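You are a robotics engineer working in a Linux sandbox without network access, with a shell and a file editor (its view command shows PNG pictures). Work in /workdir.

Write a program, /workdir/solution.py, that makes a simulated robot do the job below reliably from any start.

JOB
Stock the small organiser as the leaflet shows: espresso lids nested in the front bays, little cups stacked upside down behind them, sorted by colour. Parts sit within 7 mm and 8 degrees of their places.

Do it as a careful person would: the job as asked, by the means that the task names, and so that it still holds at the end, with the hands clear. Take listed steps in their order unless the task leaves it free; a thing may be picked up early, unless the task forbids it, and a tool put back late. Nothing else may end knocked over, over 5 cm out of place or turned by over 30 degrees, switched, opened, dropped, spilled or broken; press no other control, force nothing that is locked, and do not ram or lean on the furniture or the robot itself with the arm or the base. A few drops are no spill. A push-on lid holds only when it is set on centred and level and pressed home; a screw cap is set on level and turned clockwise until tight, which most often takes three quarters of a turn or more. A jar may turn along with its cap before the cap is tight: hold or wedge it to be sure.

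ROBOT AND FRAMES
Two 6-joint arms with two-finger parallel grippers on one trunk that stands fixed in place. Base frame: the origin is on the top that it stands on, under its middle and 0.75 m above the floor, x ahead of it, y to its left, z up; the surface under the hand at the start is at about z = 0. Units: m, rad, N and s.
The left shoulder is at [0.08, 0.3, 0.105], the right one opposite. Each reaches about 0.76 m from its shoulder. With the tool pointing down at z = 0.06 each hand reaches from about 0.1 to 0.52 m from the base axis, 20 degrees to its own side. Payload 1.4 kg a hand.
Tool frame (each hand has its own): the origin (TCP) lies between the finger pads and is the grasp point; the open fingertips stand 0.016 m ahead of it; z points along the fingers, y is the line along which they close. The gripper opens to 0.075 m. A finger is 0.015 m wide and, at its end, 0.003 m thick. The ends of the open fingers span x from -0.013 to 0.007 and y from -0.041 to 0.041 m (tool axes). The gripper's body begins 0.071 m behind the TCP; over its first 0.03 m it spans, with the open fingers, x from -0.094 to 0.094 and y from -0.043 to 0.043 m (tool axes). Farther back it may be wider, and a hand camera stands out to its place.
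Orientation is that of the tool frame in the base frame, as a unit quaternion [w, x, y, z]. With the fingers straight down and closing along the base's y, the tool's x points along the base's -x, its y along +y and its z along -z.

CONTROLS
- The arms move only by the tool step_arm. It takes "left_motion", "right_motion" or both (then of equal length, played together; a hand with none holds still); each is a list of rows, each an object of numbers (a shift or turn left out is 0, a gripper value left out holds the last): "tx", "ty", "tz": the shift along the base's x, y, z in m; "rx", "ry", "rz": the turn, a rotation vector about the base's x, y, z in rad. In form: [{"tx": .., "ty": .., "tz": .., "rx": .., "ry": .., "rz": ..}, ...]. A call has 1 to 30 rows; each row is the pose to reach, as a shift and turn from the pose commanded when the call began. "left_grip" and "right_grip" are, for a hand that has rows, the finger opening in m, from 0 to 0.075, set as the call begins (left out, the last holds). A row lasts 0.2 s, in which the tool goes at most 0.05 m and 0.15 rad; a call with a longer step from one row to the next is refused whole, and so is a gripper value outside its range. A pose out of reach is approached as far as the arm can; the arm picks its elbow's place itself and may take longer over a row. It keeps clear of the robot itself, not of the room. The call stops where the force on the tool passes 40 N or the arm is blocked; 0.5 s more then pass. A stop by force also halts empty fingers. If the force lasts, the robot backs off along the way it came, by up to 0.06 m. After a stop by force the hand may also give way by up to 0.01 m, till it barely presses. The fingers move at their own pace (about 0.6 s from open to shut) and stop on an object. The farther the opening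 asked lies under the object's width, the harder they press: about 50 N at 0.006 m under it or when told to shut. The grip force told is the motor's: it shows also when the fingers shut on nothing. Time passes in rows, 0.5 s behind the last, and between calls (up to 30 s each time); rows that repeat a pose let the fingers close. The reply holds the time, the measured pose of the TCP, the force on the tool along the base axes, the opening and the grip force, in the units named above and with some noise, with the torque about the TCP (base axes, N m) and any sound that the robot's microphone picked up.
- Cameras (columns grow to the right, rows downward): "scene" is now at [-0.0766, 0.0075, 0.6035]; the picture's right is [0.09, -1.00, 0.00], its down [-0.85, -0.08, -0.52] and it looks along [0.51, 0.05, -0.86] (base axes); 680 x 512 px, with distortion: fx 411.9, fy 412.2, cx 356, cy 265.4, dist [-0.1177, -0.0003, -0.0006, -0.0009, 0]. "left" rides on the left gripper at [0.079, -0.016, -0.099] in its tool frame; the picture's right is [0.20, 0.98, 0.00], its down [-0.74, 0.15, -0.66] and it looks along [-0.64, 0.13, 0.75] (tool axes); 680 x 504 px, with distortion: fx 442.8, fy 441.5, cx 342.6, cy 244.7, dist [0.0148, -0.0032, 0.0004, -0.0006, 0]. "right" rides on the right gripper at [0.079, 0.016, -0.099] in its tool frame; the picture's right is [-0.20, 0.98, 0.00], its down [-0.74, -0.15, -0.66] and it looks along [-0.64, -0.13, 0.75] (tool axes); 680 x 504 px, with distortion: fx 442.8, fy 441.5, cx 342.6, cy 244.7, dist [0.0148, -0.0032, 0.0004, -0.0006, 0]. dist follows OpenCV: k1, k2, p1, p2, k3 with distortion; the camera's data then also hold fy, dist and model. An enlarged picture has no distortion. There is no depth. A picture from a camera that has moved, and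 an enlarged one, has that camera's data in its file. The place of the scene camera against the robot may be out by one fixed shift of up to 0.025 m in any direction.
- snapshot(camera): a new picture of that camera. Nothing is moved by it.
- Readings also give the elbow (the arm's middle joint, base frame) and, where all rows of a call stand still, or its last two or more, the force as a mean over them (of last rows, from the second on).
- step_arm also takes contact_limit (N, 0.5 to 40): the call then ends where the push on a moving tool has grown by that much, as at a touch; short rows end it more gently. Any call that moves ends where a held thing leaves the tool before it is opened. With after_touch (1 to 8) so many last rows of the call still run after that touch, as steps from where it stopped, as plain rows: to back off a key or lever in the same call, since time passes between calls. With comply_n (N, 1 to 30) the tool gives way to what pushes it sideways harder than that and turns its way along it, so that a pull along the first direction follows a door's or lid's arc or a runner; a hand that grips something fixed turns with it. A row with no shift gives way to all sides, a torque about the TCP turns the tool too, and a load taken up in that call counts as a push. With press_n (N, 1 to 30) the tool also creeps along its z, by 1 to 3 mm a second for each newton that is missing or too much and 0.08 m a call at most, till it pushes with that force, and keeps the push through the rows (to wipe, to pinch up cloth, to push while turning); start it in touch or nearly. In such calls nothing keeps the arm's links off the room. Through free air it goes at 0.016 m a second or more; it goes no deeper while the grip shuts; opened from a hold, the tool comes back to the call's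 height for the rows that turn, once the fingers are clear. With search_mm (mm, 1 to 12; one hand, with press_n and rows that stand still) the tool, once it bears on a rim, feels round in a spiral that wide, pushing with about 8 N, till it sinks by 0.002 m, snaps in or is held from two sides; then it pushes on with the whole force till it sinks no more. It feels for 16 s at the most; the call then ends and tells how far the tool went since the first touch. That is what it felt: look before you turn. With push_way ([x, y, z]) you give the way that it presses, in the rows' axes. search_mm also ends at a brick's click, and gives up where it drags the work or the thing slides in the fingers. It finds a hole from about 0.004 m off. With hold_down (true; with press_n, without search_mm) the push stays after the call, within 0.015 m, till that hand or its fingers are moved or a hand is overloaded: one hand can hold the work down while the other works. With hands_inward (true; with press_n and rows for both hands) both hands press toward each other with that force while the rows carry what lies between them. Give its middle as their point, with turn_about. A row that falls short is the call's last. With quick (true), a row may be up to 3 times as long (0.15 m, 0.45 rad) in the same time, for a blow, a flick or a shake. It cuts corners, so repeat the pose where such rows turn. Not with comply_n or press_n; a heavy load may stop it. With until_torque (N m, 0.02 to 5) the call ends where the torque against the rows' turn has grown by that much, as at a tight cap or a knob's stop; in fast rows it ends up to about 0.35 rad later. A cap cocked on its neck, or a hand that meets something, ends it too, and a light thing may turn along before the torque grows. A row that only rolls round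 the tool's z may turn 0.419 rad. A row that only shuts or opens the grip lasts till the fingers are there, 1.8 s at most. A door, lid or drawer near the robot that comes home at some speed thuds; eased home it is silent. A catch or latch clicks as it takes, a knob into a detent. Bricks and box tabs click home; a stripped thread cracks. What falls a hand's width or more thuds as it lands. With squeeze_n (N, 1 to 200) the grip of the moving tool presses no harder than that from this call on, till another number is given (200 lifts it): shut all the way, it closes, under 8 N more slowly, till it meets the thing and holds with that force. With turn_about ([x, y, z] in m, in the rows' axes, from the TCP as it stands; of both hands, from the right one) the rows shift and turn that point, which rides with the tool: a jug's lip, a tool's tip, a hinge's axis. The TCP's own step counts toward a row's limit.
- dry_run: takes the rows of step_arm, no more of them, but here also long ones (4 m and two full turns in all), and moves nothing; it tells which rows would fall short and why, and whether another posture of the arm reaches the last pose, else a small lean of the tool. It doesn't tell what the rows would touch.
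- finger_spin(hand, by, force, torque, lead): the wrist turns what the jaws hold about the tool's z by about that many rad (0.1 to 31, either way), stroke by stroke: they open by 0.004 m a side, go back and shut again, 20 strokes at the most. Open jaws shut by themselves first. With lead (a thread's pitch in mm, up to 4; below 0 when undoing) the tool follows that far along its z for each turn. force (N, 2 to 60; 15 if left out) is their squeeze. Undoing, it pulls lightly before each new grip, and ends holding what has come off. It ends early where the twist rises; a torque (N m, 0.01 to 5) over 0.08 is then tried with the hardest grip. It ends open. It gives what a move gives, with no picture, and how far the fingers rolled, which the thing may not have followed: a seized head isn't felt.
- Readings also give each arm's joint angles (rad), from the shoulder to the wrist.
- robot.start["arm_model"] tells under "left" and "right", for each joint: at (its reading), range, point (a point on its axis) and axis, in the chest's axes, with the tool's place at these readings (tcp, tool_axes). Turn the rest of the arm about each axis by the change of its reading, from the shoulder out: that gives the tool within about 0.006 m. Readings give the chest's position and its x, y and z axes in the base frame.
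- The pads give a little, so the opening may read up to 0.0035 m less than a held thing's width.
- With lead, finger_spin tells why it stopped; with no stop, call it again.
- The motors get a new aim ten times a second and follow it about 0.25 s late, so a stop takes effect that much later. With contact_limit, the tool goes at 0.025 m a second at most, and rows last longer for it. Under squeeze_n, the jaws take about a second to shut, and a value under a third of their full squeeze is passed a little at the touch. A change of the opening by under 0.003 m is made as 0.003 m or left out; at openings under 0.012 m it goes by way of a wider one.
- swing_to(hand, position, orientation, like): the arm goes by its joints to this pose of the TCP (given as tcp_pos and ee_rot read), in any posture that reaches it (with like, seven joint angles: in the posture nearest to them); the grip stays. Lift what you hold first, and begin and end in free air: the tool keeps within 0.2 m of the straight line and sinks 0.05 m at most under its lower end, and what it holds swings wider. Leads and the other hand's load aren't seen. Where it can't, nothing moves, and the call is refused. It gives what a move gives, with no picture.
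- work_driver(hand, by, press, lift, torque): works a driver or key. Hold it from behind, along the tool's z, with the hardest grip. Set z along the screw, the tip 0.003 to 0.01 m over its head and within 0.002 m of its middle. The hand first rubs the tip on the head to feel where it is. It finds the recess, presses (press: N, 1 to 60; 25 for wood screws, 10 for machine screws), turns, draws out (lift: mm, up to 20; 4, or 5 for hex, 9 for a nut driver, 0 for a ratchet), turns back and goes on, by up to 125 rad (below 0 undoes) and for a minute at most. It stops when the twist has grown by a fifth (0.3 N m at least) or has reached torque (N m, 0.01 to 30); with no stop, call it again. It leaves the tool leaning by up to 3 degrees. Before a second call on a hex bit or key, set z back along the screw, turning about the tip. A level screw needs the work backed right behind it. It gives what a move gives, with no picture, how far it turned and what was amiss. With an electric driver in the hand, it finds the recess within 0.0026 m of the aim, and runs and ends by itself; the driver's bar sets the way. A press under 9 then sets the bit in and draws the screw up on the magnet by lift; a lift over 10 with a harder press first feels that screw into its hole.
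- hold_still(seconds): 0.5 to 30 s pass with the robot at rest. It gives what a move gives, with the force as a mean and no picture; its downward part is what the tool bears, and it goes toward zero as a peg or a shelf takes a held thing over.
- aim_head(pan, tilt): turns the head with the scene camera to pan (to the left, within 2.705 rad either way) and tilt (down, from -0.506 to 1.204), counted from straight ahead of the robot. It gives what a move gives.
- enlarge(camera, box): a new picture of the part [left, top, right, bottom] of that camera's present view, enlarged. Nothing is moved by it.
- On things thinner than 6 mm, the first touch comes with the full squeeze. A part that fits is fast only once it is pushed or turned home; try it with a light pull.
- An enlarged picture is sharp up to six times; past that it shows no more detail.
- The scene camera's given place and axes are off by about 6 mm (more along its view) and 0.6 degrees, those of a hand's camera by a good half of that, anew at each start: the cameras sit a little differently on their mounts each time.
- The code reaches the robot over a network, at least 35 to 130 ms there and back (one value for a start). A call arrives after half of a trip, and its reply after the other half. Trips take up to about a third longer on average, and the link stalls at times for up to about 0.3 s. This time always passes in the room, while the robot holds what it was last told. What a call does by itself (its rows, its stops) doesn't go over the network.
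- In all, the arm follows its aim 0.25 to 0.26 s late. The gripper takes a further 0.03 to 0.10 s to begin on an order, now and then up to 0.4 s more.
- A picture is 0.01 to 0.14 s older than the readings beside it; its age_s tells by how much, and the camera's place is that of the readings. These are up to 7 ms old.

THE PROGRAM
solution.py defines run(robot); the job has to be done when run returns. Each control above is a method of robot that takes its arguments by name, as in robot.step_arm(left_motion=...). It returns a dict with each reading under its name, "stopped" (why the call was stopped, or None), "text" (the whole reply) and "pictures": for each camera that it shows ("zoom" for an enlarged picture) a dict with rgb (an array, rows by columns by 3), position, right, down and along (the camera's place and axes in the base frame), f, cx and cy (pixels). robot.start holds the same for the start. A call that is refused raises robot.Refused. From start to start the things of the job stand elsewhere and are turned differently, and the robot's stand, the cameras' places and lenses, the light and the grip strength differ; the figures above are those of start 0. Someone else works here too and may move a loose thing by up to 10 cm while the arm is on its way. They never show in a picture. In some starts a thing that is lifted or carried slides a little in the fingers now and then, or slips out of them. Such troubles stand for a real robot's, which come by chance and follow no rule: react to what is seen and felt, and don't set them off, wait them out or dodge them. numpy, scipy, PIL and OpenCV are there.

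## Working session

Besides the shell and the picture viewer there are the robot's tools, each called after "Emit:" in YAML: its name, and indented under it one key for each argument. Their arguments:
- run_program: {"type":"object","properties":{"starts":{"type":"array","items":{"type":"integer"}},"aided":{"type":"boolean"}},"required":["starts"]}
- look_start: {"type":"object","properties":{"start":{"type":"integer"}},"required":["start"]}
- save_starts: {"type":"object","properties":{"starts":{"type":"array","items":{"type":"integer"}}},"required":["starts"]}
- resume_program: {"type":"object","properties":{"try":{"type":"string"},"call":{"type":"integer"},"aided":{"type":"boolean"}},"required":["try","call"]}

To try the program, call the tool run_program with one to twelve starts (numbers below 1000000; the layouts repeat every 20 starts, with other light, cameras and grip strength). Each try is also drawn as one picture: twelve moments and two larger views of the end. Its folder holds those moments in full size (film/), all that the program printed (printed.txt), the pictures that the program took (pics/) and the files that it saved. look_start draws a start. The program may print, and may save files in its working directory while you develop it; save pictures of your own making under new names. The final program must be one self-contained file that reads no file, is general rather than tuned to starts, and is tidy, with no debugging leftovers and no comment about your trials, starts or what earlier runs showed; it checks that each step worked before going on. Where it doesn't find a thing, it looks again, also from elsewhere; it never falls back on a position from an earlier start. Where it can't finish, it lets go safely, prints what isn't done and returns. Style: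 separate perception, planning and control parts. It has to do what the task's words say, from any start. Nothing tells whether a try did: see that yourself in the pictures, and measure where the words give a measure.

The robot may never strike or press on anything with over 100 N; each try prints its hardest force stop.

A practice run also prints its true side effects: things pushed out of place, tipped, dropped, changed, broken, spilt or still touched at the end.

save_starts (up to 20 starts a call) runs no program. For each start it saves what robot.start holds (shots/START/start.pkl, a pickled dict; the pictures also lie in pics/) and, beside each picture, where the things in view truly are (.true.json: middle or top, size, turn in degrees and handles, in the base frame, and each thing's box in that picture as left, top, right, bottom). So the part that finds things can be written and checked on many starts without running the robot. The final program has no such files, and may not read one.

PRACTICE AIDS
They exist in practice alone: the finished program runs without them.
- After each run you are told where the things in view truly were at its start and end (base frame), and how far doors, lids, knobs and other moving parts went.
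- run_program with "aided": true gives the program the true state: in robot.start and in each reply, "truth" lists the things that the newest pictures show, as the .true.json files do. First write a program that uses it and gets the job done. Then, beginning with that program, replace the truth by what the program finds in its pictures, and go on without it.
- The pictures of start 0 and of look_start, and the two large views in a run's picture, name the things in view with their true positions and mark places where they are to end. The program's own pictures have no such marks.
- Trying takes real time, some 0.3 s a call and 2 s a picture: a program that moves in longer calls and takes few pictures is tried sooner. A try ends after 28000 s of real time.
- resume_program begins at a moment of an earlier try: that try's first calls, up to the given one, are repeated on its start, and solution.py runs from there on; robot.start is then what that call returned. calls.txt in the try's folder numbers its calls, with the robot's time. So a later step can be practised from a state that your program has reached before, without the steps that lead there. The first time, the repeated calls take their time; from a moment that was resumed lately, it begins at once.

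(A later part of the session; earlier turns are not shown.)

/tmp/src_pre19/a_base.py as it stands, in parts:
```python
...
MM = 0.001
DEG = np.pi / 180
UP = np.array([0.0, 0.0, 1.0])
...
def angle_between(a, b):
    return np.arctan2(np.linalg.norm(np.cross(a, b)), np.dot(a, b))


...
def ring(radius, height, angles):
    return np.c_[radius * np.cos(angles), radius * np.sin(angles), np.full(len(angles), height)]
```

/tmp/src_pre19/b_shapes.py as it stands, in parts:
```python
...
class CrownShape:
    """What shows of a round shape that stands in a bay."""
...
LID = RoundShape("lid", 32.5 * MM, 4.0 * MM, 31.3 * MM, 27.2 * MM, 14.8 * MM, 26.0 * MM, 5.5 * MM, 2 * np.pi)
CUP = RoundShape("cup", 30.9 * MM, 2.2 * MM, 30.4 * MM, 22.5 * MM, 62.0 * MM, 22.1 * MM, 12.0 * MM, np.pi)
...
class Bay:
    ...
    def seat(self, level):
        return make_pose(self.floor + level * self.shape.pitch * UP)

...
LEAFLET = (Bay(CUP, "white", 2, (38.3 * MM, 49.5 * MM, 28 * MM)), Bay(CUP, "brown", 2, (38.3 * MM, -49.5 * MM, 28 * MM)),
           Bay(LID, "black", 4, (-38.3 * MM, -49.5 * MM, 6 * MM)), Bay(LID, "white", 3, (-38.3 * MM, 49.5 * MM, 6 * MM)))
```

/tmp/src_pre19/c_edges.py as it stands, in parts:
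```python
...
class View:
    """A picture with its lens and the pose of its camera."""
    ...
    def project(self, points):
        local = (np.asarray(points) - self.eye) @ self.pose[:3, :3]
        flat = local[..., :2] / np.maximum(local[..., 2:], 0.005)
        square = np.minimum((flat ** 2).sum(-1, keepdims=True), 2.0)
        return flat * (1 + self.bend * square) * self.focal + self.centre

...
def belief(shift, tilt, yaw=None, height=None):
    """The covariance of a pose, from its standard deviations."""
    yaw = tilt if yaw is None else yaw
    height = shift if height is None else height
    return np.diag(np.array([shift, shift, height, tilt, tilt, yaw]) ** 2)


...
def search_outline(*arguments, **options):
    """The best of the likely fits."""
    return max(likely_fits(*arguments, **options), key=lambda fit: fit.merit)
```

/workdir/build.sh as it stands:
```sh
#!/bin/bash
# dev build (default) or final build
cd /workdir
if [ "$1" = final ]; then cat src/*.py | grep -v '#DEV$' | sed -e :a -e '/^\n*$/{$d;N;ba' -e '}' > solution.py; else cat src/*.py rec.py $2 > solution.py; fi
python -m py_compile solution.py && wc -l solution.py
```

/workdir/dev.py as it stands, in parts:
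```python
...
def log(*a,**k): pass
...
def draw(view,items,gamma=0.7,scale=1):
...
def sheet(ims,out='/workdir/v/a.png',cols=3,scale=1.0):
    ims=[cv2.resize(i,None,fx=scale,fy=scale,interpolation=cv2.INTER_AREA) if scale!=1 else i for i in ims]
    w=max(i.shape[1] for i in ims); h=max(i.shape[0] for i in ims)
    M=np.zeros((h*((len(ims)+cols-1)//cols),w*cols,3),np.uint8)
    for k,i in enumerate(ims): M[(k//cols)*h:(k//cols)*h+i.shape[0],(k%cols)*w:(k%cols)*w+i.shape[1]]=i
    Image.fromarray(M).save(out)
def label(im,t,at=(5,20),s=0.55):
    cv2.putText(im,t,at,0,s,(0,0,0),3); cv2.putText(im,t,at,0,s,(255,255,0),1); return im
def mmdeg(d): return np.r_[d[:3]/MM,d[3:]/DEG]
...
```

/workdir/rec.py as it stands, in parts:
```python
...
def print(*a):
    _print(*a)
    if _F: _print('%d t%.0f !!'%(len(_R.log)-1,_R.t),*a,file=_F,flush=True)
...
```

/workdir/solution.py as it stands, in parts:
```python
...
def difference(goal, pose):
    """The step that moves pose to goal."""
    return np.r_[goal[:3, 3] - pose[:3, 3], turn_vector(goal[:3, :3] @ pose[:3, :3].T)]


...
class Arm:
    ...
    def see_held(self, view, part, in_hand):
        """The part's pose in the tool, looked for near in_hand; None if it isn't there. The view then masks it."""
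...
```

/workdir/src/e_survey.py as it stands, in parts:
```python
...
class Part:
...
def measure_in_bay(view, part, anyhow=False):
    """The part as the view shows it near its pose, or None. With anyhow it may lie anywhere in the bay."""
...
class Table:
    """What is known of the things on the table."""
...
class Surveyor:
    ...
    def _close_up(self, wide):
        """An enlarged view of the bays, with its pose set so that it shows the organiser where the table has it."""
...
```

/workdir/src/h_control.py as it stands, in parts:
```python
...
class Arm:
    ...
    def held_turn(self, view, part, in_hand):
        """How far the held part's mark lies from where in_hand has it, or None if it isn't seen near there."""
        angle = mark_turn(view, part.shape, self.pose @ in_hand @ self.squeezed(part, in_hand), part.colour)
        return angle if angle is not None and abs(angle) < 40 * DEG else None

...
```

```bash
cd /workdir; export OMP_NUM_THREADS=1; cat > t38.py <<'EOF'
from dev import *
SH={'lid':LID,'cup':CUP}; ims=[]
for d,ks in (('018_start68',(356,409)),('018_start63',(519,)),('018_start65',(556,))):
    rec=pickle.load(open('runs/'+d+'/log.pkl','rb'))
    for k0 in ks:
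        _,k,vp,sh,col,pose,anyhow,res=[a for a in pickle.load(open('runs/'+d+'/aux.pkl','rb')) if a[0]=='bay' and a[1]==k0 and a[4]=='black'][0]
        v=View(rec[k][2]['pictures']['zoom'],vp); m=measure_in_bay(v,Part(SH[sh],col,pose))
        c=v.project(pose[:3,3]+0.01*UP).astype(int)
        for items in ([],[(CrownShape(LID),m.pose)]):
            im=draw(v,items,gamma=0.45,scale=2); ims.append(label(np.ascontiguousarray(im[max(2*c[1]-190,0):2*c[1]+190,max(2*c[0]-220,0):2*c[0]+220]),d[-2:]+' %d'%k))
sheet(ims,cols=4)
EOF
python t38.py
```

```text
(no output)
```

View /workdir/v/a.png

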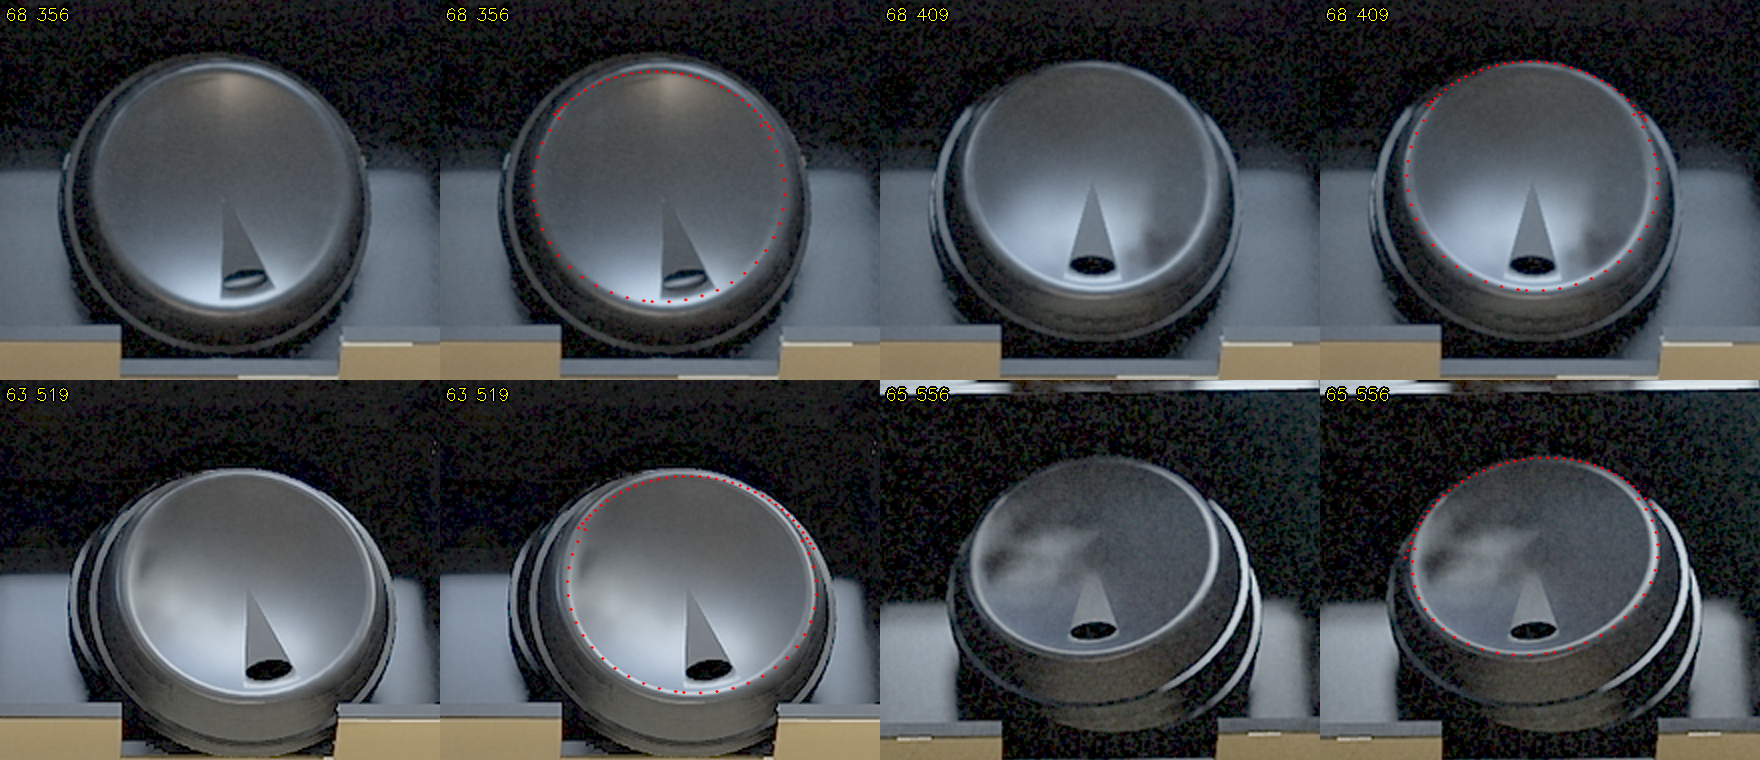

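```bash
cd /workdir; export OMP_NUM_THREADS=1; for d in runs/017_*; do echo $d; tac $d/dev.txt | awk '/survey org/{exit} {print}' | tac | grep lid | tr -s ' ' | tr '\n' ';'; echo; done; cat > t39.py <<'EOF'
from dev import *
np.set_printoptions(precision=1)
SH={'lid':LID,'cup':CUP}; R={}
def truth_at(r,pose,shape):
    T=r['truth']; T=T if isinstance(T,list) else T['things']
    c=[x for x in T if x['name']==('espresso lid' if shape is LID else 'little paper cup') and np.linalg.norm(np.array(x['centre'][:2])-pose[:2,3])<0.04]
    return max(c,key=lambda x:x['centre'][2]) if c else None
cases=[]
if sys.argv[1]=='0':
  for d in sorted(glob.glob('runs/018_*')):
    rec=pickle.load(open(d+'/log.pkl','rb')); seen=set()
    for _,k,vp,sh,col,pose,anyhow,res in [a for a in pickle.load(open(d+'/aux.pkl','rb')) if a[0]=='bay']:
        t=truth_at(rec[k][2],pose,SH[sh])
        if t is None or sh!='lid': continue
        key=(tuple(t['centre']),t['yaw'],t['tilt'])
        if key in seen: continue
        seen.add(key); cases.append((d[-2:],k,View(rec[k][2]['pictures']['zoom'],vp),SH[sh],col,pose,t['tilt']))
else:
  class S(Surveyor):
    def enlarged(s,w,p): return w
  seen=set()
  for d,k,pic,pose,org,st in pickle.load(open('insp.pkl','rb')):
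    t=Table(); t.organiser=org; close=S(None,t)._close_up(View(pic,pose))
    for b,bay in enumerate(LEAFLET):
        if st[b] and (d,b,len(st[b])) not in seen and bay.shape is LID:
            seen.add((d,b,len(st[b]))); cases.append((d[-2:],k,close,bay.shape,bay.colour,org@bay.seat(len(st[b])-1),st[b][-1][3]))
sl=np.vstack([np.zeros(3), ring(14 * DEG, 0, np.arange(6) * np.pi / 3)])
for d,k,v,shape,col,pose,tilt in cases:
    o=''; show=tilt>2
    for S_ in (CrownShape(shape),shape):
        a=search_outline(v,S_,pose,belief(4*MM,2*DEG,height=1*MM),10*MM)
        b=search_outline(v,S_,pose,belief(6*MM,8*DEG,height=3*MM),10*MM,turns=sl,tries=8)
        ta,tb=(angle_between(f.pose[:3,2],UP)/DEG for f in (a,b))
        o+=' || level %.2f t%.0f | aslant %.2f t%.0f'%(a.support,ta,b.support,tb); show|=b.support>a.support+0.04 or tb>6 or ta>5
    if show: print(d,k,col,'true tilt',tilt,o)
print(len(cases))
EOF
(timeout 550 python t39.py 1 > /tmp/t39.txt 2>&1 &) ; timeout 550 python t39.py 0; sleep 25; cat /tmp/t39.txt
```

```text
runs/017_start42
 TRUE lid [-0.7 -0.5] z 11 yaw 1 tilt 0 ; TRUE lid [-0.7 -0.5] z 16 yaw 0 tilt 0 ; TRUE lid [-0.7 0.5] z 21 yaw 1 tilt 0 ; TRUE lid [ 0.3 -0.5] z 6 yaw 0 tilt 0 ; TRUE lid [1.3 0.5] z 11 yaw 0 tilt 0 ; TRUE lid [1.3 0.5] z 6 yaw 0 tilt 0 ; TRUE lid [1.3 0.5] z 16 yaw 0 tilt 0;
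runs/017_start43
 TRUE lid [-0.7 0.5] z 11 yaw 0 tilt 2 ; TRUE lid [-0.7 -0.5] z 16 yaw 1 tilt 2 ; TRUE lid [-0.7 -1.5] z 21 yaw 1 tilt 2 ; TRUE lid [0.3 1.5] z 6 yaw 0 tilt 0 ; TRUE lid [-0.7 0.5] z 11 yaw 0 tilt 0 ; TRUE lid [-0.7 0.5] z 6 yaw -1 tilt 0 ; TRUE lid [-0.7 0.5] z 16 yaw 0 tilt 0;
runs/017_start44
 TRUE lid [1. 1.2] z 6 yaw -12 tilt 0 ; TRUE lid [1. 0.2] z 16 yaw -1 tilt 0 ; TRUE lid [-0. 0.1] z 21 yaw 1 tilt 0 ; TRUE lid [-0. 1.1] z 11 yaw 0 tilt 0 ; TRUE lid [-0.5 0.2] z 6 yaw 1 tilt 0 ; TRUE lid [-0.5 0.2] z 19 yaw -1 tilt 1 ; TRUE lid [-2.5 0.1] z 10 yaw 3 tilt 4;
runs/017_start45
 TRUE lid [-1.7 0.5] z 6 yaw 2 tilt 0 ; TRUE lid [-1.7 0.5] z 11 yaw 1 tilt 0 ; TRUE lid [-1.7 1.5] z 16 yaw 1 tilt 0 ; TRUE lid [-0.7 1.5] z 21 yaw 1 tilt 0 ; TRUE lid [0.3 0.5] z 11 yaw 1 tilt 0 ; TRUE lid [0.3 0.5] z 6 yaw 0 tilt 0 ; TRUE lid [0.3 0.5] z 16 yaw 1 tilt 0;
runs/017_start46
 TRUE lid [-1.7 -0.5] z 21 yaw 1 tilt 0 ; TRUE lid [-0.7 -0.5] z 11 yaw 1 tilt 0 ; TRUE lid [-1.7 -0.5] z 16 yaw 1 tilt 0 ; TRUE lid [-1.7 -0.5] z 6 yaw 1 tilt 0 ; TRUE lid [-0.7 -0.5] z 11 yaw 0 tilt 0 ; TRUE lid [-0.7 -0.5] z 6 yaw 1 tilt 0 ; TRUE lid [-1.7 -0.5] z 16 yaw 1 tilt 0;
runs/017_start47
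 TRUE lid [-0.7 0.5] z 6 yaw 0 tilt 0 ; TRUE lid [-0.7 0.5] z 11 yaw 0 tilt 0 ; TRUE lid [0.3 0.5] z 21 yaw -1 tilt 0 ; TRUE lid [-0.7 0.5] z 16 yaw 0 tilt 0 ; TRUE lid [-0.7 -0.5] z 6 yaw 0 tilt 0 ; TRUE lid [-0.7 -0.5] z 16 yaw 0 tilt 0 ; TRUE lid [-0.7 -0.5] z 11 yaw 0 tilt 0;
runs/017_start48
 TRUE lid [-0.7 -0.5] z 11 yaw 1 tilt 0 ; TRUE lid [0.3 0.5] z 16 yaw 0 tilt 0 ; TRUE lid [0.3 0.5] z 21 yaw 0 tilt 0 ; TRUE lid [-0.7 0.5] z 6 yaw 1 tilt 0 ; TRUE lid [0.3 1.5] z 11 yaw -1 tilt 0 ; TRUE lid [-0.7 0.5] z 16 yaw 0 tilt 0 ; TRUE lid [0.3 0.5] z 6 yaw 0 tilt 0;
runs/017_start50
 TRUE lid [-1.7 1.5] z 11 yaw 0 tilt 0 ; TRUE lid [-1.7 1.5] z 16 yaw 0 tilt 0 ; TRUE lid [-1.7 2.5] z 21 yaw 0 tilt 0 ; TRUE lid [-1.7 1.5] z 6 yaw 0 tilt 0 ; TRUE lid [-1.7 -0.5] z 11 yaw -1 tilt 0 ; TRUE lid [-0.7 -0.5] z 6 yaw -1 tilt 0 ; TRUE lid [-1.7 -0.5] z 16 yaw -4 tilt 0;
runs/017_start51
 TRUE lid [0.3 0.5] z 16 yaw 0 tilt 0 ; TRUE lid [0.3 0.5] z 11 yaw 0 tilt 0 ; TRUE lid [1.3 0.5] z 21 yaw 1 tilt 0 ; TRUE lid [0.3 0.5] z 6 yaw 0 tilt 0 ; TRUE lid [ 0.3 -0.5] z 11 yaw -2 tilt 0 ; TRUE lid [ 0.3 -0.5] z 6 yaw 0 tilt 0 ; TRUE lid [ 0.3 -0.5] z 16 yaw 1 tilt 0;
runs/017_start52
 TRUE lid [ 1.4 -0.9] z 18 yaw 1 tilt 1 ; TRUE lid [ 2.4 -0.9] z 10 yaw 1 tilt 3 ; TRUE lid [ 0.4 -0.8] z 23 yaw 1 tilt 1 ; TRUE lid [1.4 0.1] z 6 yaw 1 tilt 0 ; TRUE lid [-0.8 0.2] z 16 yaw -1 tilt 0 ; TRUE lid [-0.8 0.2] z 11 yaw 0 tilt 0 ; TRUE lid [-0.9 -0.8] z 6 yaw 0 tilt 0;
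63 305 black true tilt 13  || level 0.47 t1 | aslant 0.82 t14 || level 0.42 t5 | aslant 0.67 t13
63 519 black true tilt 7  || level 0.80 t3 | aslant 0.83 t4 || level 0.65 t2 | aslant 0.65 t2
63 547 black true tilt 0  || level 0.84 t2 | aslant 0.85 t2 || level 0.61 t2 | aslant 0.68 t8
63 599 black true tilt 0  || level 0.86 t2 | aslant 0.86 t2 || level 0.63 t2 | aslant 0.66 t9
63 627 white true tilt 0  || level 0.78 t1 | aslant 0.82 t1 || level 0.64 t1 | aslant 0.66 t8
63 627 black true tilt 0  || level 0.86 t2 | aslant 0.86 t2 || level 0.62 t2 | aslant 0.69 t8
63 650 white true tilt 0  || level 0.79 t2 | aslant 0.79 t2 || level 0.62 t2 | aslant 0.75 t6
63 727 white true tilt 0  || level 0.81 t1 | aslant 0.81 t1 || level 0.66 t2 | aslant 0.73 t7
63 746 white true tilt 9  || level 0.67 t6 | aslant 0.80 t10 || level 0.72 t4 | aslant 0.72 t6
63 796 white true tilt 0  || level 0.81 t1 | aslant 0.82 t1 || level 0.70 t1 | aslant 0.73 t7
65 311 black true tilt 0  || level 0.81 t2 | aslant 0.75 t5 || level 0.61 t2 | aslant 0.58 t7
65 497 black true tilt 2  || level 0.89 t1 | aslant 0.89 t1 || level 0.63 t1 | aslant 0.64 t9
65 527 black true tilt 11  || level 0.53 t3 | aslant 0.73 t12 || level 0.43 t3 | aslant 0.49 t10
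65 556 white true tilt 0  || level 0.82 t1 | aslant 0.84 t1 || level 0.64 t1 | aslant 0.66 t7
65 556 black true tilt 9  || level 0.55 t2 | aslant 0.76 t10 || level 0.51 t1 | aslant 0.54 t9
65 584 white true tilt 0  || level 0.82 t1 | aslant 0.85 t1 || level 0.62 t1 | aslant 0.73 t7
65 638 white true tilt 0  || level 0.84 t1 | aslant 0.86 t1 || level 0.66 t1 | aslant 0.72 t7
67 460 black true tilt 0  || level 0.77 t2 | aslant 0.78 t2 || level 0.54 t1 | aslant 0.58 t8
67 497 black true tilt 0  || level 0.80 t2 | aslant 0.80 t2 || level 0.59 t1 | aslant 0.60 t8
67 568 black true tilt 0  || level 0.84 t1 | aslant 0.84 t1 || level 0.61 t1 | aslant 0.62 t8
67 621 white true tilt 0  || level 0.81 t2 | aslant 0.84 t1 || level 0.59 t3 | aslant 0.70 t7
67 670 white true tilt 0  || level 0.78 t3 | aslant 0.81 t2 || level 0.63 t3 | aslant 0.74 t6
67 745 white true tilt 0  || level 0.82 t2 | aslant 0.85 t1 || level 0.69 t1 | aslant 0.70 t7
67 771 white true tilt 0  || level 0.83 t2 | aslant 0.85 t1 || level 0.70 t1 | aslant 0.71 t7
68 356 black true tilt 14  || level 0.62 t4 | aslant 0.66 t7 || level 0.50 t1 | aslant 0.54 t12
68 409 black true tilt 4  || level 0.73 t1 | aslant 0.74 t1 || level 0.51 t4 | aslant 0.60 t6
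68 465 black true tilt 5  || level 0.73 t3 | aslant 0.76 t4 || level 0.54 t4 | aslant 0.62 t9
68 538 black true tilt 3  || level 0.77 t1 | aslant 0.78 t1 || level 0.54 t2 | aslant 0.68 t9
68 568 black true tilt 3  || level 0.77 t2 | aslant 0.78 t2 || level 0.60 t2 | aslant 0.67 t10
68 619 white true tilt 0  || level 0.78 t2 | aslant 0.83 t1 || level 0.64 t2 | aslant 0.71 t8
68 619 black true tilt 2  || level 0.78 t2 | aslant 0.79 t2 || level 0.59 t2 | aslant 0.66 t10
68 670 white true tilt 0  || level 0.77 t2 | aslant 0.82 t1 || level 0.64 t1 | aslant 0.71 t7
45
```

```bash
cd /workdir; export OMP_NUM_THREADS=1; cat > t40.py <<'EOF'
from dev import *
np.set_printoptions(precision=1)
SH={'lid':LID,'cup':CUP}
class A(Arm):
    pose=None; gap=None
    def __init__(s): pass
n=0
for d in sorted(glob.glob('runs/018_*'))[int(sys.argv[1])::2]:
    rec=pickle.load(open(d+'/log.pkl','rb')); AA=[a for a in pickle.load(open(d+'/aux.pkl','rb')) if a[0]=='held']
    for _,k,h,vp,op,tool,gap,sh,col,ih,res in AA:
        shape=SH[sh]
        inbay=(tool@ih)[2,3]<(0.03 if shape is LID else 0.055) and 0.2<(tool@ih)[0,3] and abs((tool@ih)[1,3]-0.025)<0.08
        v=View(rec[k][2]['pictures'][h],vp); v.open=op; a=A(); a.pose=tool; a.gap=gap; part=Part(shape,col,None)
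        if inbay:
            t=a.held_turn(v,part,ih)
            if t is None or abs(t)>3*DEG: print(d[-2:],k,col,sh,'in bay turn',t and round(t/DEG))
            continue
        r0=a.see_held(v,part,ih); n+=1
        if res is None or r0 is None: print(d[-2:],k,col,sh,'old',res is not None,'new',r0 is not None,'gap %.1f'%(gap/MM)); continue
        e=mmdeg(difference(tool@r0,tool@res))
        if np.linalg.norm(e[:3])>1.5 or abs(e[5])>3: print(d[-2:],k,col,sh,'new-old',e,'new-prior',mmdeg(difference(tool@r0,tool@ih)))
print(n)
EOF
(timeout 550 python t40.py 1 > /tmp/t40.txt 2>&1 &) ; timeout 550 python t40.py 0; sleep 20; cat /tmp/t40.txt; ./build.sh; cp solution.py /tmp/sol_019.py; rm -rf /tmp/src_019; cp -r src /tmp/src_019
```

```text
63 92 white cup new-old [-1.9 -0.5  1.8  0.2  0.7 -0.7] new-prior [-1.1 -0.1  0.8 -0.6  0.1  0.8]
63 215 brown cup new-old [-1.9  0.4  0.5 -0.1  0.3  0.5] new-prior [ 0.6 -0.6  1.1 -0.9  1.2  0.7]
63 220 brown cup new-old [-1.2  1.7  0.5  0.3  0.2  1.8] new-prior [ 0.4 -0.4 -0.1  0.  -0.  -0.6]
63 293 black lid new-old [-8.6  0.7  4.1  0.4 -0.6 -0. ] new-prior [-7.2  0.3  3.6  1.   0.9 -0. ]
63 298 black lid in bay turn None
63 405 black lid old False new False gap 61.3
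63 508 black lid new-old [-9.8 -3.5  5.9  0.3 -1.2  0. ] new-prior [-9.  -1.9  4.3 -0.6 -0.8  0. ]
63 512 black lid in bay turn None
63 646 white lid old False new False gap 69.9
63 742 white lid old False new False gap 62.4
67 106 white cup new-old [-0.3 -4.9 -2.8 -2.5  0.7 -2.9] new-prior [-1.3 -3.  -1.5 -0.6  1.1 -1.2]
67 130 white cup in bay turn None
67 248 black lid new-old [-0.3 -0.8  1.5 -1.7 -2.3  0. ] new-prior [ 0.1 -1.1 -0.1  0.1 -0.6  0. ]
67 278 black lid old False new False gap 62.0
67 510 black lid old False new False gap 64.5
67 666 white lid old False new False gap 70.5
137
65 217 brown cup new-old [-0.7  1.4  0.5  0.5  0.2 -1.3] new-prior [-2.2 -1.8  0.8 -1.8  0.4  0.1]
65 222 brown cup new-old [-1.2 -2.1  1.4  0.9 -1.3 -1.6] new-prior [ 0.4  0.5 -0.   1.  -0.9 -0. ]
65 254 black lid old False new False gap 70.4
65 324 black lid new-old [-5.2  0.6  2.9  0.1  0.8 -0. ] new-prior [-2.5 -0.4  1.9  0.5 -0.   1. ]
65 520 black lid in bay turn None
68 277 black lid old False new False gap 70.3
68 349 black lid in bay turn None
68 371 black lid new-old [-1.8  0.1  0.2 -0.9 -3.2  1.1] new-prior [-2.8  0.9  0.9 -1.9 -5.9  0.8]
68 402 black lid in bay turn None
68 479 black lid old False new True gap 63.8
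68 681 white lid new-old [ 0.  -0.   0.   2.1  4.7 -3.9] new-prior [-0.2  0.5 -0.   2.2  0.6 -1.4]
124
1917 solution.py
```

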